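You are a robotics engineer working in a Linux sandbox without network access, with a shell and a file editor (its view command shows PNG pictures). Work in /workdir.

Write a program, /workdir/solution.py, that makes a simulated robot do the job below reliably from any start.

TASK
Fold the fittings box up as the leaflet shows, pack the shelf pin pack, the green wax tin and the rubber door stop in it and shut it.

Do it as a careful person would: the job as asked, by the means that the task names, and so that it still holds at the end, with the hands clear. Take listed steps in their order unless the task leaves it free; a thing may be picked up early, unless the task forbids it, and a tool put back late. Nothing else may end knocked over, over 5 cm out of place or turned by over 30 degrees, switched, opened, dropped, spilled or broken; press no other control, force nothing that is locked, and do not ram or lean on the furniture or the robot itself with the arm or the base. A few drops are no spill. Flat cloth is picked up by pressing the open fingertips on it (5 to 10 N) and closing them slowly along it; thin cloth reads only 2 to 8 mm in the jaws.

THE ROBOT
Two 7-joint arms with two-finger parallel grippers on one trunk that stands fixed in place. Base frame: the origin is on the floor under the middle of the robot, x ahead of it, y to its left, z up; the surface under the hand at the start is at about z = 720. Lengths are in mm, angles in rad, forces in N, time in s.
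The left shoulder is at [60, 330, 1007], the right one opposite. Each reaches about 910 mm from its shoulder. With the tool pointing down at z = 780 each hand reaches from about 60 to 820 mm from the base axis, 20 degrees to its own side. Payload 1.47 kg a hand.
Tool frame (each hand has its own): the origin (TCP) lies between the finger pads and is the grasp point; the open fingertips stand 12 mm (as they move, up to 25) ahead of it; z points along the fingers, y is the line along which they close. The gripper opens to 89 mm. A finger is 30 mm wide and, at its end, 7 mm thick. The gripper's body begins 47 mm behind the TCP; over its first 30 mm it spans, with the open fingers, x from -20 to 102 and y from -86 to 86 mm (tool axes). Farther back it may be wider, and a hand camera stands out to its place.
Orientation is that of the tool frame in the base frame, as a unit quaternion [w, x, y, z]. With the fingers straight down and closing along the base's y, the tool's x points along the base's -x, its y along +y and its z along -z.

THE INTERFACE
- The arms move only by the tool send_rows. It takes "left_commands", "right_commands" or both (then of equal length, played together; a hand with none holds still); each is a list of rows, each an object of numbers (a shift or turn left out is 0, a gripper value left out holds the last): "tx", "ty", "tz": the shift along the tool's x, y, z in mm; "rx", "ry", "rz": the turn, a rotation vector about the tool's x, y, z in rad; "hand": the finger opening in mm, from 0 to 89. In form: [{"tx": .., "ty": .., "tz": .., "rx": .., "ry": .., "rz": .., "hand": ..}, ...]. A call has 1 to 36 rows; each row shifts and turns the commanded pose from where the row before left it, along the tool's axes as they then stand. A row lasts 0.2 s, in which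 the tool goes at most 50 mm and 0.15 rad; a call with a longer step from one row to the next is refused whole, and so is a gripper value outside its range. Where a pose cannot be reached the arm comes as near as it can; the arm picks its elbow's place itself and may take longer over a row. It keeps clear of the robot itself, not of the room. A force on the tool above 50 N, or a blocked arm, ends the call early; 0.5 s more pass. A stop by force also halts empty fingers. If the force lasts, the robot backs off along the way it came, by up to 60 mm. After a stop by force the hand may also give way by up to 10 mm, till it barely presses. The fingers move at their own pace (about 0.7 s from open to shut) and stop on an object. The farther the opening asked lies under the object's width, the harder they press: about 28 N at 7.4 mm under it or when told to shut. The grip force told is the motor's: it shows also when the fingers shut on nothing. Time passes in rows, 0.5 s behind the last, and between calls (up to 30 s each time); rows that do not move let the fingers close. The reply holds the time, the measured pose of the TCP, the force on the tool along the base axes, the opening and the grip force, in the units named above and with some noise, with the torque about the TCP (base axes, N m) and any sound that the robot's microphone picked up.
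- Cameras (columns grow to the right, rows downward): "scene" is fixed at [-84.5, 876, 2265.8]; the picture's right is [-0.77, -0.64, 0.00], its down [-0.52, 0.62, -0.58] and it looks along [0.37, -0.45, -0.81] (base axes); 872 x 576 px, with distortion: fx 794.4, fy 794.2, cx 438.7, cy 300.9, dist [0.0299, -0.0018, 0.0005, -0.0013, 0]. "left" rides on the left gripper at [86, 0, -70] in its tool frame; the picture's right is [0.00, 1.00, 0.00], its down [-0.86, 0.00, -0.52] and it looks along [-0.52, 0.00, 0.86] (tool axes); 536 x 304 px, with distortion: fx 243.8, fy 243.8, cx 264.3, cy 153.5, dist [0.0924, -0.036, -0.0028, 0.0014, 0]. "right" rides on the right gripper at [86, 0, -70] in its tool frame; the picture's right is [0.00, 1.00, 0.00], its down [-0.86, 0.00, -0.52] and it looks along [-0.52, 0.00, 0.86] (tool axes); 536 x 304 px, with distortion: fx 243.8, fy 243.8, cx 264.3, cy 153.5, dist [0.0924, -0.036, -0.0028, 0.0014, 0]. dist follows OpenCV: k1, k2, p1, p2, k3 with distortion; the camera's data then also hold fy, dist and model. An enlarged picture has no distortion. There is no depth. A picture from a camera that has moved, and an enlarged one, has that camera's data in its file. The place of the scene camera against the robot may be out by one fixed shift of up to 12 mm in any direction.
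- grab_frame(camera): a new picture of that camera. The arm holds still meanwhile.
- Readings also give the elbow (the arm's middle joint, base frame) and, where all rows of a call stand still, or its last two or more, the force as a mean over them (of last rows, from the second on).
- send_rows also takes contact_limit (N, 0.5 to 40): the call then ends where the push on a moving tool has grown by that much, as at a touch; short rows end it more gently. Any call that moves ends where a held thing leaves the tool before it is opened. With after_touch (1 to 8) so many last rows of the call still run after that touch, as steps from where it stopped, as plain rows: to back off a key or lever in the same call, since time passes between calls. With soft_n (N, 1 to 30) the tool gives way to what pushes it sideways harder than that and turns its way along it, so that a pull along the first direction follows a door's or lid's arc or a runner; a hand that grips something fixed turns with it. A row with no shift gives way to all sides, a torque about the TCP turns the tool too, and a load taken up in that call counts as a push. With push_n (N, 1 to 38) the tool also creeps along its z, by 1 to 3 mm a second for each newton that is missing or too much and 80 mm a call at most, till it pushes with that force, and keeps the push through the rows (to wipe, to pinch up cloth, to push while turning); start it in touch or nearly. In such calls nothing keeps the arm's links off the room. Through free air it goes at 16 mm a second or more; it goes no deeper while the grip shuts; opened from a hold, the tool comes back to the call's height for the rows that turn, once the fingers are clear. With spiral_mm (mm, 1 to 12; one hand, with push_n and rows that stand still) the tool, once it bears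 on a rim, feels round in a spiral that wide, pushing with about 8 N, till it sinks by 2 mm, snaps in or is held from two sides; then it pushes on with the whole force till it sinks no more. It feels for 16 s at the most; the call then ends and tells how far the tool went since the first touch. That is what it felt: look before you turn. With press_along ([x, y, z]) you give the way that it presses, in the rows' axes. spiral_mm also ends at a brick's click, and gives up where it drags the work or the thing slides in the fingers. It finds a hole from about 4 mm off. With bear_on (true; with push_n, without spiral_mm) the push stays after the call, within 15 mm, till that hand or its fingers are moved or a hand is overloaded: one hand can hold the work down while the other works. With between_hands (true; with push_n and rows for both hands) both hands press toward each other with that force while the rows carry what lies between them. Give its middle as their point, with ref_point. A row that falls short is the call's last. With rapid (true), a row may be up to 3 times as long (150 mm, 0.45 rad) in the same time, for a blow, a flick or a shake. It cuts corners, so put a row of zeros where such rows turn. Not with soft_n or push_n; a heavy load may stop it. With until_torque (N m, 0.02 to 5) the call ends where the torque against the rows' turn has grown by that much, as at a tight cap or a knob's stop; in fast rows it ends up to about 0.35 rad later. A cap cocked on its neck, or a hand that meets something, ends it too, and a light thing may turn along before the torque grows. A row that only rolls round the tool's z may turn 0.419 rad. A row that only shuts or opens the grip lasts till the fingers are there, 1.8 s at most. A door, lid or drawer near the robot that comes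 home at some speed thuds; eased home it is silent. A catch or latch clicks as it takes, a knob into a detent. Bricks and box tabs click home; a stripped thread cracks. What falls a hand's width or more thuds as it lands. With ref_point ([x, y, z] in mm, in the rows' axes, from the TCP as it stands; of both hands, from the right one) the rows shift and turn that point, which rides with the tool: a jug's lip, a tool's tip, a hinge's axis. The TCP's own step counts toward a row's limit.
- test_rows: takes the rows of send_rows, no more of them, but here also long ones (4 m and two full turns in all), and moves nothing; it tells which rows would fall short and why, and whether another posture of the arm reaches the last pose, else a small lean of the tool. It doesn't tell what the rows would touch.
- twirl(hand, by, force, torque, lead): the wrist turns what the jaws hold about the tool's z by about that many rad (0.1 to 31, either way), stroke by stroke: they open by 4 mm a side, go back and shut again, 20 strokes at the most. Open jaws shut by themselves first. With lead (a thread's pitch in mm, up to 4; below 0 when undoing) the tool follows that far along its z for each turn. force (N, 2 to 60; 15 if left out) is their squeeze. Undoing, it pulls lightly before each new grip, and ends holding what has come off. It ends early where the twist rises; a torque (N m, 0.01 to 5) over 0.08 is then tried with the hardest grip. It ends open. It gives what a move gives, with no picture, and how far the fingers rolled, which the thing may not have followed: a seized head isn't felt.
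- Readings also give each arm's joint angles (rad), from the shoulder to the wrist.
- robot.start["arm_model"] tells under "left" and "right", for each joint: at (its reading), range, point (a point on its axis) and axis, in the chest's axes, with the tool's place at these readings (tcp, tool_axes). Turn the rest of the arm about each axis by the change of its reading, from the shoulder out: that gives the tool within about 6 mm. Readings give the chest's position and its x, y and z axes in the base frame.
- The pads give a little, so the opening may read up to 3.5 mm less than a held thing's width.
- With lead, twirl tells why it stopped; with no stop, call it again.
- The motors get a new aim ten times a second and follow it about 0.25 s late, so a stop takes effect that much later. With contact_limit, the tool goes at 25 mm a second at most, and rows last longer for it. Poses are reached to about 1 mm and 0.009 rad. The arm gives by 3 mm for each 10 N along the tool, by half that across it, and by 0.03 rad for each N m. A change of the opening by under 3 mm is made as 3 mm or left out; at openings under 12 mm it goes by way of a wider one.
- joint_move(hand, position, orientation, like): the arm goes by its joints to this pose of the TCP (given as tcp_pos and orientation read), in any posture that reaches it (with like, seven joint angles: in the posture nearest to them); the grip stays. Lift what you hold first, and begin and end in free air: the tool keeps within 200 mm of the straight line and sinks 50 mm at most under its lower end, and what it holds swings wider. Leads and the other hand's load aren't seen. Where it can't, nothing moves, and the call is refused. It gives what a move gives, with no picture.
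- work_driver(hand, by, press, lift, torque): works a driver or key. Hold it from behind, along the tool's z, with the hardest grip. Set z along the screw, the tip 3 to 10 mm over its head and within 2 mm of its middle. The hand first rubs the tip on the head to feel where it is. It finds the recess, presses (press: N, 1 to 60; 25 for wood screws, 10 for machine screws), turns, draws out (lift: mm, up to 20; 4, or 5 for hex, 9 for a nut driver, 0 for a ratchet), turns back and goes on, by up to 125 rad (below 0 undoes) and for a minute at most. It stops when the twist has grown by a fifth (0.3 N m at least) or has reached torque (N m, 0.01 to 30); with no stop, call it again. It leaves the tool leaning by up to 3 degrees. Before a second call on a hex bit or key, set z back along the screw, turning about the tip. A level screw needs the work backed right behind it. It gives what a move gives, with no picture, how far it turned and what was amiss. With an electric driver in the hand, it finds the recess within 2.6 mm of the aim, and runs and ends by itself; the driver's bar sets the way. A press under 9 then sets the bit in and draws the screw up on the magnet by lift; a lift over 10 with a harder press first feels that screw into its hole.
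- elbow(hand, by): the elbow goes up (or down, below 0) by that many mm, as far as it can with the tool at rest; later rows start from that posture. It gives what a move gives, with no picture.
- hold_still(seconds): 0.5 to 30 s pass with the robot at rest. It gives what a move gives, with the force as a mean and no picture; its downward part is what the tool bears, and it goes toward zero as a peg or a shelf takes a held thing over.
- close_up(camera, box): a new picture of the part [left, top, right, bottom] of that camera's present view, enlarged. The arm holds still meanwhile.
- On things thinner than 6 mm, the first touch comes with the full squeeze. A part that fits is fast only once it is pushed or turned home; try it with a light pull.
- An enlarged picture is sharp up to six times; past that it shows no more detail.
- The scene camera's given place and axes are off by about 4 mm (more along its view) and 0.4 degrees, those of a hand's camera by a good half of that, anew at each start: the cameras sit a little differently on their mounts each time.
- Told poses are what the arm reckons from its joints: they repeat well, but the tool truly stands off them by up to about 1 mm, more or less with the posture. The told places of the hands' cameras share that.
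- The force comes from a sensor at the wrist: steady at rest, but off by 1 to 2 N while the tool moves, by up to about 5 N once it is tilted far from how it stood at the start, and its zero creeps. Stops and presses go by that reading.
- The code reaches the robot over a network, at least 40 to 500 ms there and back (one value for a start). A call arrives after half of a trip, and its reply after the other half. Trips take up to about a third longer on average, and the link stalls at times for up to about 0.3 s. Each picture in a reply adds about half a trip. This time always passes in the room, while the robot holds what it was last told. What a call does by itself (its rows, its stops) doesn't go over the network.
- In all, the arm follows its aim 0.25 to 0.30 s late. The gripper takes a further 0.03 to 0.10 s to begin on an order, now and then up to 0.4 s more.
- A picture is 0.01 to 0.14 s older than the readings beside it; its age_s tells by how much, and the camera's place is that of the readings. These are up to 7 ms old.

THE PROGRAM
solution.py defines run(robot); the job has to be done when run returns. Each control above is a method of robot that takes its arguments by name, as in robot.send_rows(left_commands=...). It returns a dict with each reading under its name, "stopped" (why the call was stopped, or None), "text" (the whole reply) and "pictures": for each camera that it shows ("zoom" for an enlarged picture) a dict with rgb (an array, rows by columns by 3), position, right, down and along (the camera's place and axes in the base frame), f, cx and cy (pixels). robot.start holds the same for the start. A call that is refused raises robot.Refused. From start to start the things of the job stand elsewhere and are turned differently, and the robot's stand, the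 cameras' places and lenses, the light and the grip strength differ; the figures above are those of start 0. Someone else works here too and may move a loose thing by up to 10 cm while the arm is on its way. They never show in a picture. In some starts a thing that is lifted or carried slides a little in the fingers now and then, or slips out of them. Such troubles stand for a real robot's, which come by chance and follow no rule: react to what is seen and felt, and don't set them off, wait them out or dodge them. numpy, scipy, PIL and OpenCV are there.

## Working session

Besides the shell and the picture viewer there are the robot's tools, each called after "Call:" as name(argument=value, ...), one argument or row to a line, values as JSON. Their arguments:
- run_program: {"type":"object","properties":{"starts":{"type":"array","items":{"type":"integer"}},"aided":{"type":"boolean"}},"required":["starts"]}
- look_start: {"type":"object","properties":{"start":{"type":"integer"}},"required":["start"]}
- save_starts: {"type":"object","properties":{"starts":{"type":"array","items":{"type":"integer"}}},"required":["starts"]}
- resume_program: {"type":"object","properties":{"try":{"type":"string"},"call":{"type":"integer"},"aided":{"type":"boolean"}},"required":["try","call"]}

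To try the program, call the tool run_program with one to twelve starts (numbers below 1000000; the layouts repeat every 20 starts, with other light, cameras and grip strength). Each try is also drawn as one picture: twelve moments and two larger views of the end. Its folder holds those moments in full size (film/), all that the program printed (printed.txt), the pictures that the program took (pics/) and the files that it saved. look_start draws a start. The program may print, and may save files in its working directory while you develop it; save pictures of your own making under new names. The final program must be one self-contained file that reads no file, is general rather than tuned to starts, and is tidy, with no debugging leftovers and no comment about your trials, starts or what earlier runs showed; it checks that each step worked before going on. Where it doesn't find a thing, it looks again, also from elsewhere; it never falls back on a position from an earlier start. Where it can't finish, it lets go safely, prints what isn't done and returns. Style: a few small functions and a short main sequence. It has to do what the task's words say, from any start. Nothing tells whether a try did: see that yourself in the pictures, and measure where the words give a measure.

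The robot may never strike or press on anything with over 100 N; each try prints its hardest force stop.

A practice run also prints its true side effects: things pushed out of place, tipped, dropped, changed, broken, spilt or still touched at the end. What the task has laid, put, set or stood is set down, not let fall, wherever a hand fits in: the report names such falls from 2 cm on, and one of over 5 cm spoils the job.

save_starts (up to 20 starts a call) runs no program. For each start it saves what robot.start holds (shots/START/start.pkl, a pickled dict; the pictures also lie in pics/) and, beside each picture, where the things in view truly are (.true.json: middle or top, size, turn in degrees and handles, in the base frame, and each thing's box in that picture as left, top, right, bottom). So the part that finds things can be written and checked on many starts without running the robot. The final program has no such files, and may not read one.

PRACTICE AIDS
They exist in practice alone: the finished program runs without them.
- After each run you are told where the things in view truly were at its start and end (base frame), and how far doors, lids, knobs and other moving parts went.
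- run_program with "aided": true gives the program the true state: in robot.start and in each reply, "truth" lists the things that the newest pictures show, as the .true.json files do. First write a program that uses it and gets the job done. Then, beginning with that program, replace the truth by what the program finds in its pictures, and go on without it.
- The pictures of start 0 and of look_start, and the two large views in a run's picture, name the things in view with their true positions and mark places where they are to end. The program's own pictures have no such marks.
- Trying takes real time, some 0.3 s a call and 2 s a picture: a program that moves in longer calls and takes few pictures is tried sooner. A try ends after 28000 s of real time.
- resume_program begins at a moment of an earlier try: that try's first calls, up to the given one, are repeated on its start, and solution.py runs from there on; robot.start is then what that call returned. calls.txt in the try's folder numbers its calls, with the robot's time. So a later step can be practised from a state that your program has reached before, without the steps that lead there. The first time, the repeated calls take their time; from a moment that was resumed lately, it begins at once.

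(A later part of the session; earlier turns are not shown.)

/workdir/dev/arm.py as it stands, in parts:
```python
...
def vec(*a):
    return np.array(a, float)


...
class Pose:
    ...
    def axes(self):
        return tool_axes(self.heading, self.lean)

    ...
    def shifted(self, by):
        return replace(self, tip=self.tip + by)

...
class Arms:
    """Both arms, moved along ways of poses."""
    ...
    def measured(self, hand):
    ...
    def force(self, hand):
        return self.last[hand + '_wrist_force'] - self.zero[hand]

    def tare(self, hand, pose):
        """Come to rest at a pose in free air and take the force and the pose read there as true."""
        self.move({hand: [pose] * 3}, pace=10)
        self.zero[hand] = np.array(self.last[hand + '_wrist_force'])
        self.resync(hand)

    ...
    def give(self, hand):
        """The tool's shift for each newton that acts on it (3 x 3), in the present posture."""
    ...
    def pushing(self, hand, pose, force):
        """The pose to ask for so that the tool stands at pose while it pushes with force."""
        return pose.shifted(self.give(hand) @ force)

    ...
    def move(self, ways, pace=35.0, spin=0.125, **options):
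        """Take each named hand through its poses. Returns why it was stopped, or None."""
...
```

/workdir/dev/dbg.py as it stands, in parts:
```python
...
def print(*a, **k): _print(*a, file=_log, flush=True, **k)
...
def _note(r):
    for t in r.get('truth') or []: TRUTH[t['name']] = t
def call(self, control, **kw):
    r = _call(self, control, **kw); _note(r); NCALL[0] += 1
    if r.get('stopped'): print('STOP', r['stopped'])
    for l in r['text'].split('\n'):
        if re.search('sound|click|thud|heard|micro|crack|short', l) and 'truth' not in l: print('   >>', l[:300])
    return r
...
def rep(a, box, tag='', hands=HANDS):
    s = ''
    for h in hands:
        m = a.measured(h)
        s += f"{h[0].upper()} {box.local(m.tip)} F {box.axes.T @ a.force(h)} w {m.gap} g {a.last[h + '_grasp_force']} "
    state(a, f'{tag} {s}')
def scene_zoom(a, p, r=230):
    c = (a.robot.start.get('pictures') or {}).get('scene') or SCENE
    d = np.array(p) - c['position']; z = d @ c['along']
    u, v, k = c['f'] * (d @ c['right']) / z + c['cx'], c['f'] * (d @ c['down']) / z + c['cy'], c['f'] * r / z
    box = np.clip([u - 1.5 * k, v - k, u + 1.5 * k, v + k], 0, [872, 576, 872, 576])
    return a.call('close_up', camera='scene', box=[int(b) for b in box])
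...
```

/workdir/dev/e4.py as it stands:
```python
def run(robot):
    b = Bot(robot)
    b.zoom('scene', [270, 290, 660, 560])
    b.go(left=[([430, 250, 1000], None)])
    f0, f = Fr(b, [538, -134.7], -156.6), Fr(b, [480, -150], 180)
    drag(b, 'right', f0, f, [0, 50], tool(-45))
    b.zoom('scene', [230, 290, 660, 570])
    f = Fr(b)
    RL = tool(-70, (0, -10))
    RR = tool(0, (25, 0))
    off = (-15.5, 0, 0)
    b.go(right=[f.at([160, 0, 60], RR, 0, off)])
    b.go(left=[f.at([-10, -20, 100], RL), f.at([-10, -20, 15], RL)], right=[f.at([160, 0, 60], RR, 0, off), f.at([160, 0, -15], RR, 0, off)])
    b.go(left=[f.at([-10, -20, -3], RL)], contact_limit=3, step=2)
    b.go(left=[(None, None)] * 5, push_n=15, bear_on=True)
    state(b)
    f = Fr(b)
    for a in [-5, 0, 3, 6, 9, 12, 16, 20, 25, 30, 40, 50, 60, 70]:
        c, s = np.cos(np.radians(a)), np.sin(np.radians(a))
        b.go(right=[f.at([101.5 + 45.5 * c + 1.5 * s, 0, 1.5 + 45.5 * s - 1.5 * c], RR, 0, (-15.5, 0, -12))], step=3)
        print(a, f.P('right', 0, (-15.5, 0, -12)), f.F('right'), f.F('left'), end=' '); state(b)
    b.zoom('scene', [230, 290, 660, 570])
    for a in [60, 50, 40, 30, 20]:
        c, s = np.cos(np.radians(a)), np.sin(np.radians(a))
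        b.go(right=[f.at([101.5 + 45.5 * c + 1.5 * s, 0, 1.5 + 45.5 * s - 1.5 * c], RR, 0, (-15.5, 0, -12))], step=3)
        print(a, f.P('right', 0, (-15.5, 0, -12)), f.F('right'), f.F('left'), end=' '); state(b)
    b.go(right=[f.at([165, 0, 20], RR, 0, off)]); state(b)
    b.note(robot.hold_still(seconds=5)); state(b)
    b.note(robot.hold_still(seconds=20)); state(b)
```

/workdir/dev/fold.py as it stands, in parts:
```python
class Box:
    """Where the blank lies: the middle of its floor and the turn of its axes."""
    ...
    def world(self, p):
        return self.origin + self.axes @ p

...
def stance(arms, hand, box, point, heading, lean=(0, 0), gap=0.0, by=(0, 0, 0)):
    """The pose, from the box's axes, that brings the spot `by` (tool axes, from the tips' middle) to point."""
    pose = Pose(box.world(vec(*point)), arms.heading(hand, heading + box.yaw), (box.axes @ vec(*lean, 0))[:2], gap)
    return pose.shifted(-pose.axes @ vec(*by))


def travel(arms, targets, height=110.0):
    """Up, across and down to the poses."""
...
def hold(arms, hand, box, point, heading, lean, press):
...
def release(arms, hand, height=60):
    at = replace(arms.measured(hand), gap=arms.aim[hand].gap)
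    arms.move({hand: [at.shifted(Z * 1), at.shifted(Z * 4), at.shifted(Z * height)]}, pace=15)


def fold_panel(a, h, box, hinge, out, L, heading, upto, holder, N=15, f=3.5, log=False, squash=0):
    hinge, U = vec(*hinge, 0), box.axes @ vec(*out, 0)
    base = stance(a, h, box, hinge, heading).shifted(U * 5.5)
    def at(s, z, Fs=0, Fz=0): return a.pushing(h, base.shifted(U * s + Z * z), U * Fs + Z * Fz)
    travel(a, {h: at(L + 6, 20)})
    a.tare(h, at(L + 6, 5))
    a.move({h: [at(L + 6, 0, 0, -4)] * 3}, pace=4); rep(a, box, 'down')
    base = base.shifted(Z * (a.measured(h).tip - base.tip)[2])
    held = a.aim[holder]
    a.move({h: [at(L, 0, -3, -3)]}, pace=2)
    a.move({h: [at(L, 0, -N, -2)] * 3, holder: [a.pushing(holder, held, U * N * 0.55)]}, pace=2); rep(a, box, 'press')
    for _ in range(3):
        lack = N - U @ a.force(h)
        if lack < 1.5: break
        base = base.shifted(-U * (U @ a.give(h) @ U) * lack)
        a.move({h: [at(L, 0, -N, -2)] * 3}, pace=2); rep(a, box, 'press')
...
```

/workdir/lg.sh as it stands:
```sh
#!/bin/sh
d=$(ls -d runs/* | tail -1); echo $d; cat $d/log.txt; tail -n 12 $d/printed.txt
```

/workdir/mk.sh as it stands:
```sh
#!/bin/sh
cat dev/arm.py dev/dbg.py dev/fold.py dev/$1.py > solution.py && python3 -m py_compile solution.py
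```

```bash
cd /workdir && ./lg.sh | cut -c1-260; tail -2 $(ls -d runs/* | tail -1)/calls.txt
```

```text
runs/038_start1
grip L [-116.9 -421.6    8.1] F [0.2 0.1 0. ] w 44.4 g 20.8  [6] t 337.7 box [517.0, -178.0, 722.0] -180.0 0 | front_wall=89.4 inner_wall=89.0 Lback_ear=89.9 Lfront_ear=89.6 Lside=89.7 Rback_ear=83.5 Rside=89.7 wall_top=90.1
lifted L [-117.3 -421.8   88.5] F [-0.  -0.1 -0.7] w 44.4 g 21.0  [7] t 339.6 box [517.0, -178.0, 722.0] -180.0 0 | 
down L [-46.4   0.2  13.8] F [-0.1  0.2 -1. ] w 44.4 g 20.7  [8] t 344.5 box [517.0, -178.0, 722.0] -180.0 0 | 
off L [-45.9   0.3 102.6] F [ 0.5  0.3 -0.3] w 56.3 g 0.1  [9] t 347.0 box [517.0, -178.0, 721.0] -180.0 0 | 
grip L [  58.8 -270.9    8.1] F [ 0.   0.2 -0.5] w 48.6 g 16.7  [12] t 354.7 box [517.0, -178.0, 721.0] -180.0 0 | 
lifted L [  58.7 -271.9   87.9] F [-0.1  0.2 -0.5] w 48.6 g 17.0  [13] t 356.8 box [517.0, -178.0, 721.0] -180.0 0 | 
down L [ 43.9 -26.4  14.1] F [-0.3  0.4 -0.3] w 48.6 g 16.5  [14] t 360.9 box [517.0, -178.0, 721.0] -180.0 0 | 
off L [ 44.9 -27.3 102.6] F [ 0.1 -0.   0.2] w 61.2 g 0.1  [15] t 363.4 box [517.0, -178.0, 721.0] -180.0 0 | 
grip L [ -42.7 -297.1    8.2] F [-0.4 -0.2  0.1] w 40.9 g 20.6  [18] t 371.3 box [517.0, -178.0, 721.0] -180.0 0 | 
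lifted L [ -41.9 -297.2   88.8] F [-0.4 -0.2 -1. ] w 40.9 g 20.4  [19] t 373.2 box [517.0, -178.0, 721.0] -180.0 0 | 
down L [46.  29.8 13.7] F [-0.  -0.2 -1. ] w 40.9 g 20.7  [20] t 377.4 box [517.0, -178.0, 721.0] -180.0 0 | 
off L [ 46.5  29.3 103.1] F [-0.4 -0.4 -0.4] w 53.5 g 0.0  [21] t 379.9 box [517.0, -178.0, 721.0] -180.0 0 | 
shifted L [  0.3 -73.9 109.6] F [-0.1 -0.3  0. ] w 25.5 g 0.1  [23] t 391.3 box [515.0, -20.0, 721.0] 180.0 0 | inner_wall=90.5 wall_top=88.5
160 391.3 s send_rows
161 391.5 s close_up
```

```bash
cd /workdir && cat > dev/e16.py <<'EOF'
def run(robot):
    a = Arms(robot); _note(robot.start)
    box = Box(515, -20, 180)
    travel(a, {'right': stance(a, 'right', box, (140, 230, 110), 90)})
    hold(a, 'left', box, (-40, 140), 0, (0, -25), 36); rep(a, box, 'hold')
    fold_panel(a, 'right', box, (97, 215), (1, 0), 38, 90, 170, 'left', N=18, squash=32, log=True)
    release(a, 'left', 120); rep(a, box, 'released')
    scene_zoom(a, box.world(vec(0, 150, 0)))
EOF
./mk.sh e16
```

```text
(no output)
```

Call:
resume_program(
  try="038_start1",
  call=160,
  aided=true,
)

```text
start 1: the program ran to its end; ended at 467 s after 38 calls; force stops 0; side effects: none; picture: runs/039_start1/film.png
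truly, at the start (base frame, mm): fittings box middle [538.0, -135.0, 722.0], turned -157.0 degrees; shelf pin pack middle [634.0, 244.0, 733.0], turned 9.0 degrees; fittings box inside top [539.0, -136.0, 723.0], turned -157.0 degrees; green wax tin middle [458.0, 93.0, 732.0], turned -17.0 degrees; rubber door stop middle [559.0, 119.0, 735.0], turned -4.0 degrees; fittings box right side middle [424.0, -184.0, 722.0], turned to -0.0 degrees (shut 90.0, open 0.0); fittings box inner wall middle [478.0, 3.0, 722.0], turned to 0.0 degrees (shut 90.0, open 0.0); watch cushion middle [433.0, 370.0, 737.0], turned -90.0 degrees; fittings box right front ear middle [384.0, -91.0, 722.0], turned to -0.0 degrees (shut 90.0, open 0.0); fittings box right back ear middle [464.0, -275.0, 722.0], turned to 0.0 degrees (shut 90.0, open 0.0); watch cushion middle [513.0, 370.0, 737.0], turned -90.0 degrees; fittings box wall top middle [488.0, -20.0, 722.0], turned to 0.0 degrees (shut 90.0, open 0.0); fittings box front wall middle [498.0, -44.0, 722.0], turned to -0.0 degrees (shut 90.0, open 0.0); fittings box back wall middle [577.0, -226.0, 722.0], turned to -0.1 degrees (shut 90.0, open 0.0); watch cushion middle [593.0, 370.0, 737.0], turned -90.0 degrees; fittings box left front ear middle [611.0, 8.0, 722.0], turned to -0.0 degrees (shut 90.0, open 0.0)
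truly, at the end (base frame, mm): fittings box middle [519.0, -17.0, 721.0], turned -178.0 degrees; shelf pin pack middle [564.0, -16.0, 736.0], turned 2.0 degrees; fittings box inside top [519.0, -19.0, 723.0], turned -178.0 degrees; green wax tin middle [474.0, 9.0, 735.0], turned 76.0 degrees; rubber door stop middle [474.0, -50.0, 738.0], turned 88.0 degrees; fittings box right lid wing middle [411.0, -217.0, 722.0], turned to 0.3 degrees (shut 90.0, open 0.0); fittings box lid middle [525.0, -210.0, 722.0], turned to 0.0 degrees (shut 90.0, open 0.0); fittings box left back ear middle [598.0, -88.0, 744.0], turned to 89.9 degrees (shut 90.0, open 0.0); fittings box lid flap middle [528.0, -300.0, 722.0], turned to 0.1 degrees (shut 90.0, open 0.0); fittings box back wall middle [522.0, -116.0, 721.0], turned to -0.0 degrees (shut 90.0, open 0.0); fittings box right back ear middle [445.0, -96.0, 744.0], turned to 83.5 degrees (shut 90.0, open 0.0); fittings box left lid wing middle [640.0, -209.0, 722.0], turned to 0.2 degrees (shut 90.0, open 0.0); fittings box left side middle [621.0, -14.0, 744.0], turned to 89.7 degrees (shut 90.0, open 0.0); fittings box right side middle [417.0, -21.0, 744.0], turned to 89.6 degrees (shut 90.0, open 0.0); fittings box wall top middle [516.0, 56.0, 767.0], turned to 88.5 degrees (shut 90.0, open 0.0); fittings box inner wall middle [517.0, 52.0, 745.0], turned to 90.6 degrees (shut 90.0, open 0.0)
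truly, parts that move: fittings box right side turns from 90 (shut) to 0 (open) degrees: -0 at the start, -0 to 89.7 on the way, 89.6 at the end; fittings box inner wall turns from 90 (shut) to 0 (open) degrees: 0 at the start, 0 to 90.6 on the way, 90.6 at the end; fittings box right front ear turns from 90 (shut) to 0 (open) degrees: -0 at the start, -0 to -0 on the way, -0 at the end; fittings box right back ear turns from 90 (shut) to 0 (open) degrees: 0 at the start, 0 to 83.5 on the way, 83.5 at the end; fittings box wall top turns from 90 (shut) to 0 (open) degrees: 0 at the start, 0 to 90.1 on the way, 88.5 at the end; fittings box front wall turns from 90 (shut) to 0 (open) degrees: -0 at the start, -0 to 89.4 on the way, 89.4 at the end; fittings box back wall turns from 90 (shut) to 0 (open) degrees: -0.1 at the start, -0.1 to 0 on the way, -0 at the end; fittings box left front ear turns from 90 (shut) to 0 (open) degrees: -0 at the start, -0 to 89.6 on the way, 89.6 at the end
```

```bash
cd /workdir && ./lg.sh | cut -c1-260; tail -2 $(ls -d runs/* | tail -1)/calls.txt
```

```text
runs/039_start1
hold L [-40.1 140.2   3.3] F [ 0.  -0.7 35.1] w 0.0 g 20.8 R [140.2 229.9 109.1] F [-0.   0.2  0. ] w 0.0 g 21.0  [7] t 411.6 box [515.0, -20.0, 722.0] 180.0 0 | front_wall=89.4 inner_wall=90.5 Lback_ear=89.9 Lfront_ear=89.6 Lside=89.7 Rback_ear=83.5 Rside=89.
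down L [-40.1 140.2   3.3] F [ 0.2 -0.6 35.3] w 0.0 g 20.7 R [147.2 216.2  -1.8] F [-0.2  0.3  0.2] w 0.0 g 21.1  [10] t 416.2 box [515.0, -20.0, 722.0] 180.0 0 | 
STOP stopped in row 7 (left hand): the arm was blocked (hand on something outside); the commanded pose is now the measured one
press L [-41.3 140.4   5. ] F [ 1.  -1.9  3.8] w 0.0 g 21.5 R [142.1 216.4  -2.4] F [1.6 0.8 1.2] w 0.0 g 20.7  [12] t 420.3 box [515.0, -20.0, 722.0] -180.0 0 | 
press L [-42.2 139.8   5. ] F [-1.4 -0.5  2.9] w 0.0 g 20.8 R [122.1 213.1   0.7] F [-0.1 -0.1  0.1] w 0.0 g 21.5  [13] t 423.4 box [519.0, -17.0, 721.0] -178.0 0 | 
press L [-42.1 139.8   5. ] F [-1.4 -0.6  2.7] w 0.0 g 20.6 R [112.5 213.1   0.9] F [-0.2  0.2  0. ] w 0.0 g 20.9  [14] t 425.5 box [519.0, -17.0, 721.0] -178.0 0 | 
press L [-42.1 139.9   4.9] F [-0.6 -1.2  3. ] w 0.0 g 21.3 R [102.4 213.5   0.7] F [0.1 0.1 0.2] w 0.0 g 20.9  [15] t 427.6 box [519.0, -17.0, 721.0] -178.0 0 | 
5 L [-42.1 139.9   4.9] F [-0.9 -1.1  2.9] w 0.0 g 20.9 R [102.5 213.6   5.3] F [-0.1  0.1  0.1] w 0.0 g 20.5  [16] t 428.9 box [519.0, -17.0, 721.0] -178.0 0 | 
10 L [-42.1 139.9   4.9] F [-0.6 -1.1  2.9] w 0.0 g 21.1 R [102.2 213.4   9.8] F [ 0.1  0.1 -0.2] w 0.0 g 20.8  [17] t 430.2 box [519.0, -17.0, 721.0] -178.0 0 | 
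15 L [-42.1 139.9   4.9] F [-0.6 -1.1  3. ] w 0.0 g 20.9 R [101.4 213.8  13.2] F [-0.   0.1  0. ] w 0.0 g 20.8  [18] t 431.5 box [519.0, -17.0, 721.0] -178.0 0 | 
20 L [-42.1 139.9   4.9] F [-0.7 -1.1  2.8] w 0.0 g 21.3 R [101.  213.6  17.1] F [-0.2  0.1 -0.1] w 0.0 g 21.2  [19] t 432.8 box [519.0, -17.0, 721.0] -178.0 0 | 
28 L [-42.1 139.9   4.9] F [-0.8 -1.1  3. ] w 0.0 g 21.4 R [ 98.8 213.5  21.6] F [-0.1  0.1 -0.1] w 0.0 g 21.1  [20] t 434.1 box [519.0, -17.0, 721.0] -178.0 0 | 
35 L [-42.1 139.9   4.9] F [-0.8 -1.1  3. ] w 0.0 g 21.1 R [ 97.1 214.2  26.1] F [-0.   0.2  0.1] w 0.0 g 21.1  [21] t 435.4 box [519.0, -17.0, 721.0] -178.0 0 | 
45 L [-42.1 140.    4.9] F [-0.8 -1.1  2.9] w 0.0 g 20.7 R [ 93.4 214.5  29.8] F [-0.1  0.2  0. ] w 0.0 g 20.8  [22] t 436.7 box [519.0, -17.0, 721.0] -178.0 0 | 
55 L [-42.2 140.    3.3] F [-2.4 -0.8 36.5] w 0.0 g 20.8 R [ 88.5 214.5  30.1] F [-0.1  0.1  0. ] w 0.0 g 20.8  [23] t 439.8 box [519.0, -17.0, 722.0] -178.0 0 | 
65 L [-42.2 140.    3.3] F [-2.3 -0.7 36.8] w 0.0 g 20.9 R [ 81.5 214.7  28.8] F [-0.2  0.2  0. ] w 0.0 g 20.6  [24] t 441.3 box [519.0, -17.0, 722.0] -178.0 0 | 
80 L [-42.2 140.    3.3] F [-2.3 -0.9 36.9] w 0.0 g 20.7 R [ 71.  214.1  29.5] F [-0.   0.3 -0.1] w 0.0 g 20.9  [25] t 443.0 box [519.0, -17.0, 722.0] -178.0 0 | 
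90 L [-42.2 140.    3.3] F [-2.3 -0.9 36.7] w 0.0 g 21.1 R [ 63.8 214.2  29.9] F [ 0.1  0.2 -0.1] w 0.0 g 21.1  [26] t 444.5 box [519.0, -17.0, 722.0] -178.0 0 | 
105 L [-42.2 140.    3.3] F [-2.4 -0.9 36.9] w 0.0 g 21.5 R [ 55.9 214.1  28.9] F [0. 0. 0.] w 0.0 g 21.2  [27] t 446.0 box [519.0, -17.0, 722.0] -178.0 0 | 
120 L [-42.2 140.1   3.3] F [-2.2 -0.7 36.8] w 0.0 g 21.1 R [ 49.6 214.   25.6] F [0.1 0.2 0.1] w 0.0 g 21.5  [28] t 447.5 box [519.0, -17.0, 722.0] -178.0 0 | 
130 L [-42.2 140.1   3.3] F [-2.3 -0.8 36.8] w 0.0 g 21.1 R [ 45.4 214.1  22.5] F [0.1 0.2 0.1] w 0.0 g 20.6  [29] t 448.8 box [519.0, -17.0, 722.0] -178.0 0 | 
140 L [-42.2 140.1   3.3] F [-2.3 -0.9 37.1] w 0.0 g 21.2 R [ 42.1 214.3  18.6] F [-0.   0.1  0.1] w 0.0 g 20.6  [30] t 450.1 box [519.0, -17.0, 722.0] -178.0 0 | 
150 L [-42.1 140.1   3.3] F [-2.4 -0.8 37. ] w 0.0 g 20.6 R [ 39.  214.3  14.7] F [-0.2  0.4  0. ] w 0.0 g 21.2  [31] t 451.4 box [519.0, -17.0, 722.0] -178.0 0 | 
160 L [-42.1 140.1   3.3] F [-2.4 -0.6 36.7] w 0.0 g 21.6 R [ 37.6 213.9   9.9] F [-0.   0.1  0. ] w 0.0 g 21.1  [32] t 452.7 box [519.0, -17.0, 722.0] -178.0 0 | 
170 L [-42.1 140.1   3.3] F [-2.4 -0.6 36.8] w 0.0 g 20.6 R [ 36.3 214.    5.3] F [0.1 0.2 0.1] w 0.0 g 20.7  [33] t 454.0 box [519.0, -17.0, 722.0] -178.0 0 | 
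squash L [-42.2 140.1   3.3] F [-2.8 -0.2 36.2] w 0.0 g 20.8 R [ 38.8 214.8  -0.5] F [ 2.1  0.3 20.1] w 0.0 g 21.4  [34] t 456.3 box [519.0, -17.0, 721.0] -178.0 0 | 
squash L [-42.1 140.1   3.3] F [-3.4  0.1 35.8] w 0.0 g 20.7 R [ 38.8 214.8  -0.7] F [ 4.4  1.3 33.6] w 0.0 g 21.9  [35] t 458.0 box [519.0, -17.0, 722.0] -178.0 0 | 
off L [-42.1 140.1   3.3] F [-2.5 -0.9 36.7] w 0.0 g 21.2 R [ 92.1 214.3  55.9] F [-0.2  0.1  0.1] w 0.0 g 20.9  [36] t 462.5 box [519.0, -17.0, 722.0] -178.0 0 | 
released L [-40.8 141.  120. ] F [ 0.1  0.1 -0.1] w 0.0 g 21.2 R [ 92.1 214.2  55.9] F [-0.   0.1  0. ] w 0.0 g 21.4  [37] t 466.4 box [519.0, -17.0, 721.0] -178.0 0 | 
197 466.4 s send_rows
198 466.5 s close_up
```

```bash
cd /workdir && grep -E "squash|down|hold" runs/024_start1/log.txt | cut -c1-200; grep -h "STOP" runs/*/log.txt | cut -c1-110 | sed 's/row [0-9]*/row/' | sort | uniq -c
```

```text
hold L [-24.9 -55.1   3.1] F [ 0.3 -0.8 35.1] w 0.0 g 22.4 R [112.3 -12.1 332.1] F [-0.1  0.1  0.1] w 88.9 g 0.0  [6] t 10.8 box [538.0, -135.0, 721.0] -157.0 0 | 
down L [-24.9 -55.1   3.1] F [ 0.2 -0.4 34.7] w 0.0 g 22.7 R [158.6  19.7   1.1] F [2.4 0.3 7.7] w 0.0 g 21.6  [10] t 23.0 box [538.0, -135.0, 721.0] -157.0 0 | 
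squash L [-25.2 -55.    3.2] F [-0.5  0.6 33.7] w 0.0 g 22.4 R [70.5 20.  14.5] F [ 8.3 -0.1 30.4] w 0.0 g 21.5  [16] t 39.7 box [539.0, -135.0, 721.0] -156.0 0 | Rback_ear=-78.9 Rfront_ear=-78.9 Rsid
hold L [ 25.6 -54.3   3.2] F [ 1.1 -1.8 36.7] w 0.0 g 22.6 R [-153.8   29.5  109.3] F [-0.1  0.1  0. ] w 0.0 g 22.3  [29] t 71.3 box [515.0, -169.0, 721.0] -180.0 0 | 
down L [ 25.6 -54.3   3.2] F [ 0.6 -1.  35.8] w 0.0 g 22.3 R [-158.    19.7    2.1] F [3.6 0.2 9.2] w 0.0 g 22.2  [32] t 76.3 box [515.0, -169.0, 721.0] -180.0 0 | 
squash L [ 26.  -54.1   3.3] F [ 0.4 -1.4 36. ] w 0.0 g 22.4 R [-71.4  19.8  14.7] F [-1.7  0.5 20.6] w 0.0 g 22.5  [39] t 93.8 box [514.0, -170.0, 721.0] 180.0 0 | Lback_ear=-76.3 Lfront_ear=-76.3 Ls
squash L [ 26.  -54.1   3.3] F [ 0.1 -1.2 35.7] w 0.0 g 22.6 R [-70.9  20.   14.2] F [ 0.2  0.9 31.1] w 0.0 g 22.8  [40] t 95.5 box [514.0, -170.0, 721.0] 180.0 0 | Lback_ear=-78.9 Lfront_ear=-78.9 Ls
hold L [   0.3 -152.1    3.1] F [ 0.7 -0.9 37. ] w 0.0 g 22.2 R [-134.    19.4   67. ] F [-0.2 -0.1  0.2] w 0.0 g 23.0  [47] t 111.8 box [514.0, -170.0, 722.0] 180.0 0 | 
hold L [   2.9 -185.9  108.2] F [ 0.2  0.1 -0.2] w 0.0 g 22.3 R [ 0.3 45.4  3.6] F [ 1.1  1.6 36.5] w 0.0 g 20.7  [72] t 199.6 box [517.0, -176.0, 721.0] -180.0 0 | 
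down L [  -0.  -183.7    0. ] F [ 1.1 -0.9  4.5] w 0.0 g 22.7 R [ 0.3 45.4  3.6] F [ 0.9  1.7 36.3] w 0.0 g 20.7  [75] t 204.4 box [517.0, -176.0, 721.0] -180.0 0 | 
      1 STOP stopped in row (left hand): the arm was blocked (hand on something outside); the commanded pose is now 
      5 STOP stopped in row (left hand): the held thing left the tool; the commanded pose is now the measured one
      4 STOP stopped in row (right hand): the held thing left the tool; the commanded pose is now the measured one
```

View /workdir/runs/039_start1/film.png

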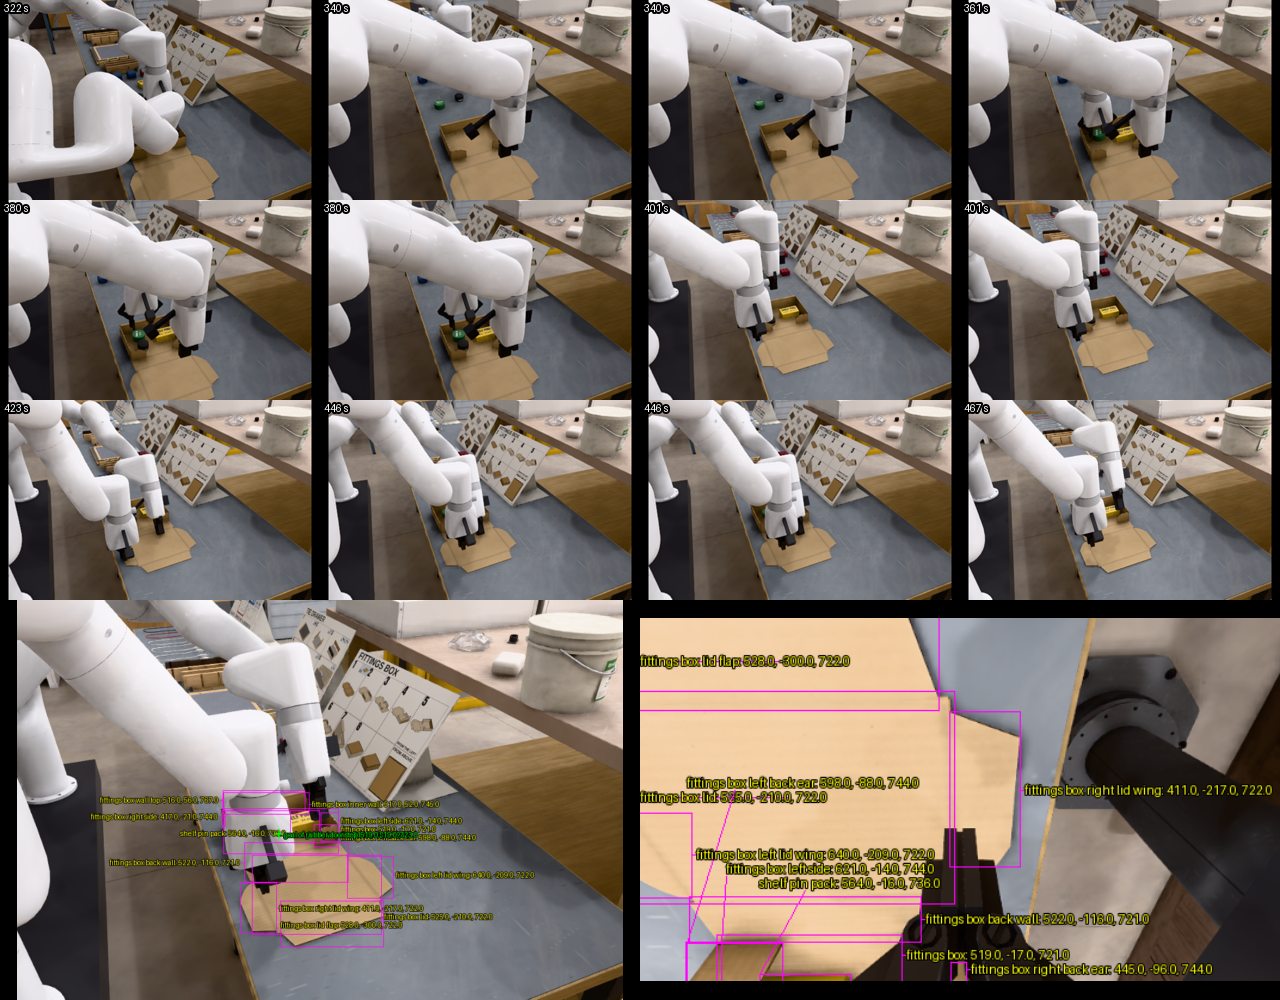

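```bash
cd /workdir && grep -l "bear_on" dev/*.py runs/*/solution.py | head -20; grep -h -n "bear_on" dev/*.py | cut -c1-220 | head; for r in 008 009 010 011 012 013 014; do echo == $r; head -c 900 runs/${r}_*/log.txt 2>/dev/null | cut -c1-200; done
```

```text
dev/e3.py
dev/e4.py
dev/e5.py
dev/e7.py
runs/008_start1/solution.py
runs/009_start1/solution.py
runs/010_start1/solution.py
runs/011_start1/solution.py
runs/012_start1/solution.py
runs/013_start1/solution.py
runs/015_start1/solution.py
15:    r = b.go(left=[(None, None)] * 5, push_n=25, bear_on=True)
15:    b.go(left=[(None, None)] * 5, push_n=15, bear_on=True)
10:    b.go(left=[(None, None)] * 5, push_n=18, bear_on=True)
9:    b.go(left=[(None, None)] * 5, push_n=36, bear_on=True)
== 008
== 009
== 010
[-21.  -17.1   2.8] [ 4.4 -9.4 25.2]
down [154.4  -0.1   0.6] [-0.1  0.2  0.2]
touch [153.8  -0.3   0.8] [0.  0.  0.1]
press [151.9   0.3   0.6] [ 1.4 -0.3  3. ] [ 3.7 -8.  24.7]
 t 14.0 box [541.0, -137.0, 721.0] -157.0 0 | 
3 [151.    0.6   1.9] [0.1 0.2 0. ] [ 3.8 -8.3 24.8]  t 15.1 box [541.0, -137.0, 721.0] -157.0 0 | 
6 [151.1   0.6   4.1] [-0.2  0.2  0.1] [ 3.8 -8.3 24.8]  t 16.2 box [541.0, -137.0, 721.0] -157.0 0 | 
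9 [150.7   0.3   6.9] [-0.1  0.  -0.1] [ 3.7 -8.  24.4]  t 17.3 box [541.0, -137.0, 721.0] -157.0 0 | 
12 [149.8  -0.4   9.5] [-0.2 -0.1  0. ] [ 3.7 -7.8 24.8]  t 18.4 box [541.0, -137.0, 721.0] -157.0 0 | 
16 [149.5   0.3  12.2] [-0.1 -0.1 -0.1] [ 3.8 -7.6 24.5]  t 19.7 box [541.0, -137.0, 721.0] -157.0 0 | 
20 [148.5   0.5  15.5] [0.2 0.  0.1] [ 3.7 -7.4 24.4]  t 21.0 box [541.0, -137.0, 721.0] -157.0 0 | 
30 [144.1  -0.1  23. ] [-0.  -0.1  0. ] [ 3.5 -7.4 24.4]  t
== 011
[-21.3 -17.    2.8] [  3.3 -10.   25.5]
down [152.   -0.    0.3] [ 1.  -0.2  1.8]
up [152.    0.3   1. ] [-0.2 -0.   0. ]
touch [145.3  -0.3   2.5] [-0.7  0.5  0.1]
press [143.5   0.2   2.1] [ 5.  -0.4  8.3] [ 2.6 -8.  24.3]
 t 18.3 box [541.0, -138.0, 721.0] -157.0 0 | 
3 [142.8   0.3   3.2] [ 1.3 -0.6  2.6] [ 2.5 -8.4 24.5]  t 19.4 box [541.0, -138.0, 721.0] -157.0 0 | 
6 [142.5   0.2   4.7] [-0.1  0.2 -0.1] [ 2.6 -8.1 24.6]  t 20.5 box [541.0, -138.0, 721.0] -157.0 0 | 
9 [141.7   0.7   7. ] [-0.3  0.7  0.4] [ 2.6 -8.4 25.3]  t 21.7 box [541.0, -138.0, 721.0] -157.0 0 | 
down [151.5   0.5   0.4] [-0.1 -0.1  0.1]
up [151.9   0.3   0.9] [ 0.   0.  -0.1]
touch [145.3   0.1   1.9] [0. 0. 0.]
press [141.   -0.2   2.6] [5.7 1.  9.8] [ 2.4 -6.9 23.9]
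 t 31.2 box [541.0, -138.0, 721.0] -157.0 0 | 
3 [140.   -0.4   3.2] [ 1.4 -0.5  2.2] [ 2.5 -7.  24.2]  t 32.3 box [541.0, -138.0, 721.0] -157.
== 012
drag [-3.7 48.4  2.9] [-2.8 -0.9  7.2]
STOP stopped in row 2 (right hand): the held thing left the tool; the commanded pose is now the measured one
 t 10.2 box [494.0, -144.0, 722.0] -160.0 0 | 
 t 21.4 box [495.0, -146.0, 721.0] -160.0 0 | 
-5 [148.6  -0.7  -4.1] [2.9 0.1 0.6] [ 0.8 -5.  14.2]  t 23.3 box [495.0, -146.0, 721.0] -160.0 0 | 
0 [148.6  -0.5  -0.7] [ 2.2 -1.  -0.6] [ 0.9 -4.9 14.3]  t 24.4 box [495.0, -146.0, 721.0] -160.0 0 | 
3 [148.6  -0.6   2.2] [ 3.1 -0.4  0.5] [ 0.9 -4.7 13.8]  t 25.3 box [496.0, -146.0, 721.0] -160.0 0 | right_side=2.3
6 [148.3  -0.4   3.6] [ 4.1 -0.  -1.4] [ 0.9 -4.5 14.2]  t 26.2 box [496.0, -146.0, 721.0] -160.0 0 | right_side=3.9
9 [148.5  -0.5   6. ] [ 4.   0.4 -2.1] [ 0.6 -4.7 13.9]  t 27.1 box [496.0, -146.0, 721.0] -160.0 0 | right_side=6.4
12 [148.5  -0.5   8.2] [ 3.7  0.2 -2.3] [ 0.6 -4.4 13.9]  t 27.9 box [496.0, -146.0, 721.0] -160.0 0 | 
== 013
90 [105.3  -0.4  36.6] [ 4.4  0.6 -0.9] [-1.  -3.1 17.2]  t 55.6 box [499.0, -147.0, 721.0] -159.0 0 | right_side=88.9
 t 57.7 box [499.0, -147.0, 721.0] -159.0 0 | right_side=43.8
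110 [92.4 -1.  35. ] [4.3 0.1 0.5] [-1.1 -3.  17.3]  t 60.2 box [499.0, -147.0, 721.0] -159.0 0 | right_side=109.6
 t 62.7 box [499.0, -147.0, 721.0] -159.0 0 | right_side=55.0
130 [81.4 -0.9 30.3] [4.3 0.  1.2] [-1.  -2.8 16.9]  t 65.6 box [499.0, -147.0, 721.0] -159.0 0 | right_side=128.4
 t 68.5 box [499.0, -147.0, 721.0] -159.0 0 | right_side=65.4
150 [74.3 -1.  23.8] [10.3  1.8 10.9] [-1.3 -2.4 16.6]  t 71.8 box [499.0, -147.0, 721.0] -159.0 0 | right_side=142.5 right_back_ear=-14.6 right_front_ear=-14.6
 t 75.2 box [499.0, -147.0, 721.0] -159.0 0 | right_side=73.8 right_back_ear=-5.7 right_front_ear=-5.7
== 014
above w 72.1 grip 0.1 in [81.7  0.4  7. ] out [153.7   0.5   3.9] F [ 0.6  0.1 -0.2] M [0.1 0.7 0. ] t 5.1 box [538.0, -135.0, 722.0] -157.0 0 | 
0 w 72.4 grip 1.2 in [81.  -0.   3.9] out [153.3   0.3   1. ] F [0.7 0.4 5.1] M [-0.6 -1.8  0.4] t 6.2 box [538.0, -135.0, 722.0] -157.0 0 | 
3 w 73.5 grip 4.5 in [80.7  0.   3.8] out [154.1   0.4   0.8] F [ 1.5  0.5 10.9] M [-0.8 -2.5  0.4] t 7.3 box [538.0, -135.0, 721.0] -157.0 0 | 
6 w 75.2 grip 8.7 in [80.6 -0.   3.7] out [155.8   0.3   0.4] F [ 3.1  0.1 19. ] M [ 0.1 -2.5  2.9] t 9.0 box [538.0, -135.0, 721.0] -157.0 0 | 
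close w 68.2 grip 8.0 in [84.7  0.2  3.5] out [152.8   0.3   1. ] F [ 4.4 -0.2 20.3] M [ 0.4 -4.7 -0.2] t 10.2 box [535.0, -136.0, 721.0] -156.0 0 | 
close w 63.3 grip 6.8 in [88.8  0.2  3.5] out [152.    0.2   0.4] F [ 4.   0.1 18.7] M [-0.2 -4.3 -0.3] t 11.7 box [535.0, -136.0, 721.0] -157.0 0 | 
STOP stopped in row 1 
```

```bash
cd /workdir && cat > dev/e17.py <<'EOF'
def run(robot):
    a = Arms(robot); _note(robot.start)
    box = Box(515, -20, 180)
    h = 'left'
    def show(tag):
        print(tag, 'aim-meas', a.aim[h].tcp - a.measured(h).tcp, 'F', a.force(h), 'give', np.round(a.give(h), 2).tolist(), a.last['t'])
    for press in (36, 30):
        hold(a, 'left', box, (-40, 140), 0, (0, -25), press); show('hold')
        held = a.aim[h]
        for F in (0, 3, 6, 9, 12):
            s = a.move({h: [a.pushing(h, held, -X * F)] * 8}, pace=2); show(F)
            if s: break
        release(a, h, 30)
    pose = stance(a, h, box, (-40, 140, 8), 0, (0, -25))
    a.tare(h, pose)
    down = a.aim[h].axes.T @ -Z
    r = a.call('send_rows', left_commands=[{}] * 8, push_n=36, bear_on=True, press_along=down.tolist()); show('bear_on'); print(r['text'][:300])
    a.move({'right': [a.aim['right'].shifted(Z * 10)] * 10}); show('later')
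    r = a.call('send_rows', right_commands=[dict(tz=5)] * 36, contact_limit=3); show('stop'); 
    r = a.call('send_rows', right_commands=[dict(tz=5)] * 36, contact_limit=3); show('stop'); rep(a, box)
    r = a.call('hold_still', seconds=2); show('still'); rep(a, box)
EOF
./mk.sh e17
```

```text
(no output)
```

Call:
resume_program(
  try="038_start1",
  call=160,
  aided=true,
)

```text
start 1: the program ran to its end; ended at 457 s after 28 calls; force stops 0; side effects: fb box lid is still touched; picture: runs/040_start1/film.png
truly, at the start (base frame, mm): fittings box middle [538.0, -135.0, 722.0], turned -157.0 degrees; shelf pin pack middle [634.0, 244.0, 733.0], turned 9.0 degrees; fittings box inside top [539.0, -136.0, 723.0], turned -157.0 degrees; green wax tin middle [458.0, 93.0, 732.0], turned -17.0 degrees; rubber door stop middle [559.0, 119.0, 735.0], turned -4.0 degrees; fittings box right side middle [424.0, -184.0, 722.0], turned to -0.0 degrees (shut 90.0, open 0.0); fittings box inner wall middle [478.0, 3.0, 722.0], turned to 0.0 degrees (shut 90.0, open 0.0); watch cushion middle [433.0, 370.0, 737.0], turned -90.0 degrees; fittings box right front ear middle [384.0, -91.0, 722.0], turned to -0.0 degrees (shut 90.0, open 0.0); fittings box right back ear middle [464.0, -275.0, 722.0], turned to 0.0 degrees (shut 90.0, open 0.0); watch cushion middle [513.0, 370.0, 737.0], turned -90.0 degrees; fittings box wall top middle [488.0, -20.0, 722.0], turned to 0.0 degrees (shut 90.0, open 0.0); fittings box front wall middle [498.0, -44.0, 722.0], turned to -0.0 degrees (shut 90.0, open 0.0); fittings box back wall middle [577.0, -226.0, 722.0], turned to -0.1 degrees (shut 90.0, open 0.0); watch cushion middle [593.0, 370.0, 737.0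], turned -90.0 degrees; fittings box left front ear middle [611.0, 8.0, 722.0], turned to -0.0 degrees (shut 90.0, open 0.0)
truly, at the end (base frame, mm): fittings box middle [517.0, -23.0, 722.0], turned 180.0 degrees; shelf pin pack middle [563.0, -23.0, 736.0], turned 0.0 degrees; fittings box inside top [517.0, -24.0, 723.0], turned 180.0 degrees; green wax tin middle [473.0, 5.0, 735.0], turned 73.0 degrees; rubber door stop middle [471.0, -53.0, 738.0], turned 86.0 degrees; fittings box back wall middle [517.0, -122.0, 721.0], turned to -0.1 degrees (shut 90.0, open 0.0); fittings box left back ear middle [593.0, -96.0, 744.0], turned to 89.9 degrees (shut 90.0, open 0.0); fittings box lid middle [516.0, -216.0, 721.0], turned to 0.1 degrees (shut 90.0, open 0.0); fittings box left lid wing middle [630.0, -219.0, 722.0], turned to 0.2 degrees (shut 90.0, open 0.0); fittings box lid flap middle [516.0, -306.0, 722.0], turned to 0.0 degrees (shut 90.0, open 0.0); fittings box left side middle [619.0, -23.0, 744.0], turned to 89.7 degrees (shut 90.0, open 0.0); fittings box right lid wing middle [402.0, -218.0, 722.0], turned to 0.1 degrees (shut 90.0, open 0.0); fittings box inner wall middle [517.0, 47.0, 745.0], turned to 90.6 degrees (shut 90.0, open 0.0); fittings box wall top middle [517.0, 51.0, 767.0], turned to 88.5 degrees (shut 90.0, open 0.0); fittings box front wall middle [517.0, 54.0, 744.0], turned to 89.3 degrees (shut 90.0, open 0.0); box leaflet middle [851.0, 189.0, 846.0], turned -85.0 degrees
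truly, parts that move: fittings box right side turns from 90 (shut) to 0 (open) degrees: -0 at the start, -0 to 89.7 on the way, 89.6 at the end; fittings box inner wall turns from 90 (shut) to 0 (open) degrees: 0 at the start, 0 to 90.6 on the way, 90.6 at the end; fittings box right front ear turns from 90 (shut) to 0 (open) degrees: -0 at the start, -0 to -0 on the way, -0 at the end; fittings box right back ear turns from 90 (shut) to 0 (open) degrees: 0 at the start, 0 to 83.5 on the way, 83.5 at the end; fittings box wall top turns from 90 (shut) to 0 (open) degrees: 0 at the start, 0 to 88.5 on the way, 88.5 at the end; fittings box front wall turns from 90 (shut) to 0 (open) degrees: -0 at the start, -0 to 89.4 on the way, 89.3 at the end; fittings box back wall turns from 90 (shut) to 0 (open) degrees: -0.1 at the start, -0.1 to -0 on the way, -0.1 at the end; fittings box left front ear turns from 90 (shut) to 0 (open) degrees: -0 at the start, -0 to -0 on the way, -0 at the end
```

```bash
cd /workdir && ./lg.sh | cut -c1-260; tail -2 $(ls -d runs/* | tail -1)/calls.txt
```

```text
runs/040_start1
hold aim-meas [ -8.5   8.  -30.5] F [-1.   1.  35.9] give [[0.71, 0.24, 0.21], [0.24, 0.59, -0.16], [0.21, -0.16, 0.75]] 401.2
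0 aim-meas [ -8.5   8.  -30.5] F [-0.9  0.9 36. ] give [[0.7, 0.24, 0.21], [0.24, 0.6, -0.16], [0.21, -0.16, 0.75]] 403.5
3 aim-meas [-10.5   7.3 -31.3] F [ 2.6  0.7 35. ] give [[0.71, 0.24, 0.21], [0.24, 0.59, -0.16], [0.21, -0.16, 0.75]] 406.0
6 aim-meas [-12.6   6.5 -31.9] F [ 5.1  0.1 35.2] give [[0.71, 0.24, 0.21], [0.24, 0.6, -0.16], [0.21, -0.16, 0.75]] 408.5
9 aim-meas [-14.6   5.7 -32.5] F [ 5.7  2.3 36.5] give [[0.71, 0.24, 0.21], [0.24, 0.6, -0.16], [0.21, -0.16, 0.75]] 411.0
STOP stopped in row 9 (left hand): the arm was blocked (hand on something outside); the commanded pose is now the measured one
12 aim-meas [0. 0. 0.] F [-0.8  0.7  1.9] give [[0.71, 0.24, 0.2], [0.24, 0.6, -0.16], [0.2, -0.16, 0.75]] 414.0
hold aim-meas [ -8.    6.  -26.8] F [-0.6  2.  30.5] give [[0.7, 0.24, 0.21], [0.24, 0.59, -0.16], [0.21, -0.16, 0.75]] 424.1
0 aim-meas [ -8.    6.  -26.8] F [-0.6  2.1 30.5] give [[0.7, 0.24, 0.21], [0.24, 0.59, -0.16], [0.21, -0.16, 0.75]] 426.4
3 aim-meas [-10.    5.3 -27.4] F [ 0.8  2.1 30.2] give [[0.7, 0.24, 0.21], [0.24, 0.59, -0.16], [0.21, -0.16, 0.75]] 429.0
6 aim-meas [-12.1   4.6 -28.1] F [ 3.1  2.8 30.9] give [[0.7, 0.24, 0.21], [0.24, 0.59, -0.16], [0.21, -0.16, 0.75]] 431.5
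9 aim-meas [-14.1   3.8 -28.7] F [ 6.5  1.2 30. ] give [[0.7, 0.24, 0.21], [0.24, 0.59, -0.16], [0.21, -0.16, 0.75]] 434.0
12 aim-meas [-16.1   3.1 -29.3] F [ 7.6  1.8 31.1] give [[0.7, 0.24, 0.21], [0.24, 0.6, -0.16], [0.21, -0.16, 0.75]] 436.5
bear_on aim-meas [-2.9  3.   5.7] F [-10.5  11.5  36.2] give [[0.7, 0.24, 0.21], [0.24, 0.6, -0.16], [0.21, -0.16, 0.76]] 442.5
t: 442.5
left_tcp_pos: [558.4, -152.1, 744.7]
left_orientation: [0.006, 0.001, 0.974, -0.227]
left_wrist_force: [-10.6, 11.6, 36.0]
left_mean force: [-7.09, 7.98, 23.62]
left_still pressing with: 36
left_moment: [-0.03, 0.44, -0.07]
left_opening: 0.0
left_grasp_force: 21.1
left_joint angles: [0.199,
later aim-meas [-3.   3.1  5.7] F [-10.3  11.5  36.3] give [[0.7, 0.24, 0.21], [0.24, 0.59, -0.16], [0.21, -0.16, 0.76]] 446.0
STOP stopped in row 34 (right hand): the force on the tool changed by as much as was asked; the commanded pose now lies on the row's line, as far along as the tool got
stop aim-meas [-3.1  3.2  5.7] F [-9.8 10.9 35.8] give [[0.7, 0.24, 0.21], [0.24, 0.59, -0.16], [0.21, -0.16, 0.76]] 453.4
STOP stopped in row 2 (right hand): the force on the tool changed by as much as was asked; the commanded pose now lies on the row's line, as far along as the tool got
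stop aim-meas [-3.1  3.2  5.7] F [-9.7 10.7 36. ] give [[0.7, 0.24, 0.21], [0.24, 0.59, -0.16], [0.21, -0.16, 0.76]] 454.5
 L [-43.9 143.1   3. ] F [  9.7 -10.7  36. ] w 0.0 g 21.1 R [ -1.  409.3   0.9] F [1.  0.5 1.8] w 0.0 g 20.8  [27] t 454.5 box [517.0, -23.0, 722.0] 180.0 0 | front_wall=89.4 inner_wall=90.6 Lback_ear=89.9 Lside=89.7 Rback_ear=83.5 Rside=89.6 wall_top=88.5
still aim-meas [-3.1  3.2  5.7] F [-9.7 10.8 35.8] give [[0.7, 0.24, 0.21], [0.24, 0.59, -0.16], [0.21, -0.16, 0.76]] 457.2
 L [-43.9 143.1   3. ] F [  9.7 -10.8  35.8] w 0.0 g 21.0 R [ -1.1 409.3   0.9] F [0.7 0.5 1.4] w 0.0 g 20.6  [28] t 457.2 box [517.0, -23.0, 722.0] 180.0 0 | 
187 454.5 s send_rows
188 457.2 s hold_still
```

```bash
cd /workdir && python3 - <<'EOF'
s=open('dev/fold.py').read()
s=s.replace("""    a.move({h: [at(L + 6, 0, 0, -4)] * 3}, pace=4); rep(a, box, 'down')
""","""    for z in (0, -2, -4):
        a.move({h: [at(L + 6, z, 0, -4)] * 3}, pace=4); rep(a, box, 'down')
        if a.force(h)[2] > 2: break
""")
open('dev/fold.py','w').write(s)
EOF
sed -i 's/(0, -25), 36)/(0, -25), 30)/' dev/e16.py && ./mk.sh e16
```

```text
(no output)
```

Call:
resume_program(
  try="038_start1",
  call=160,
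  aided=true,
)

```text
start 1: the program ran to its end; ended at 456 s after 37 calls; force stops 0; side effects: none; picture: runs/041_start1/film.png
truly, at the start (base frame, mm): fittings box middle [538.0, -135.0, 722.0], turned -157.0 degrees; shelf pin pack middle [634.0, 244.0, 733.0], turned 9.0 degrees; fittings box inside top [539.0, -136.0, 723.0], turned -157.0 degrees; green wax tin middle [458.0, 93.0, 732.0], turned -17.0 degrees; rubber door stop middle [559.0, 119.0, 735.0], turned -4.0 degrees; fittings box right side middle [424.0, -184.0, 722.0], turned to -0.0 degrees (shut 90.0, open 0.0); fittings box inner wall middle [478.0, 3.0, 722.0], turned to 0.0 degrees (shut 90.0, open 0.0); watch cushion middle [433.0, 370.0, 737.0], turned -90.0 degrees; fittings box right front ear middle [384.0, -91.0, 722.0], turned to -0.0 degrees (shut 90.0, open 0.0); fittings box right back ear middle [464.0, -275.0, 722.0], turned to 0.0 degrees (shut 90.0, open 0.0); watch cushion middle [513.0, 370.0, 737.0], turned -90.0 degrees; fittings box wall top middle [488.0, -20.0, 722.0], turned to 0.0 degrees (shut 90.0, open 0.0); fittings box front wall middle [498.0, -44.0, 722.0], turned to -0.0 degrees (shut 90.0, open 0.0); fittings box back wall middle [577.0, -226.0, 722.0], turned to -0.1 degrees (shut 90.0, open 0.0); watch cushion middle [593.0, 370.0, 737.0], turned -90.0 degrees; fittings box left front ear middle [611.0, 8.0, 722.0], turned to -0.0 degrees (shut 90.0, open 0.0)
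truly, at the end (base frame, mm): fittings box middle [516.0, -20.0, 721.0], turned -179.0 degrees; shelf pin pack middle [561.0, -19.0, 736.0], turned 1.0 degrees; fittings box inside top [516.0, -22.0, 723.0], turned -179.0 degrees; green wax tin middle [471.0, 7.0, 735.0], turned 74.0 degrees; rubber door stop middle [470.0, -51.0, 738.0], turned 87.0 degrees; fittings box right lid wing middle [424.0, -217.0, 738.0], turned to 99.6 degrees (shut 90.0, open 0.0); fittings box left back ear middle [593.0, -92.0, 744.0], turned to 89.9 degrees (shut 90.0, open 0.0); fittings box back wall middle [517.0, -119.0, 721.0], turned to -0.0 degrees (shut 90.0, open 0.0); fittings box lid middle [519.0, -213.0, 722.0], turned to 0.0 degrees (shut 90.0, open 0.0); fittings box right back ear middle [440.0, -97.0, 744.0], turned to 83.5 degrees (shut 90.0, open 0.0); fittings box lid flap middle [520.0, -303.0, 722.0], turned to 0.1 degrees (shut 90.0, open 0.0); fittings box left lid wing middle [633.0, -214.0, 722.0], turned to 0.2 degrees (shut 90.0, open 0.0); fittings box left side middle [617.0, -18.0, 744.0], turned to 89.7 degrees (shut 90.0, open 0.0); fittings box wall top middle [514.0, 54.0, 767.0], turned to 88.5 degrees (shut 90.0, open 0.0); fittings box inner wall middle [515.0, 50.0, 745.0], turned to 90.6 degrees (shut 90.0, open 0.0); fittings box front wall middle [514.0, 57.0, 744.0], turned to 89.3 degrees (shut 90.0, open 0.0)
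truly, parts that move: fittings box right side turns from 90 (shut) to 0 (open) degrees: -0 at the start, -0 to 89.7 on the way, 89.6 at the end; fittings box inner wall turns from 90 (shut) to 0 (open) degrees: 0 at the start, 0 to 90.6 on the way, 90.6 at the end; fittings box right front ear turns from 90 (shut) to 0 (open) degrees: -0 at the start, -0 to -0 on the way, -0 at the end; fittings box right back ear turns from 90 (shut) to 0 (open) degrees: 0 at the start, 0 to 83.5 on the way, 83.5 at the end; fittings box wall top turns from 90 (shut) to 0 (open) degrees: 0 at the start, 0 to 88.5 on the way, 88.5 at the end; fittings box front wall turns from 90 (shut) to 0 (open) degrees: -0 at the start, -0 to 89.4 on the way, 89.3 at the end; fittings box back wall turns from 90 (shut) to 0 (open) degrees: -0.1 at the start, -0.1 to -0 on the way, -0 at the end; fittings box left front ear turns from 90 (shut) to 0 (open) degrees: -0 at the start, -0 to -0 on the way, -0 at the end
```

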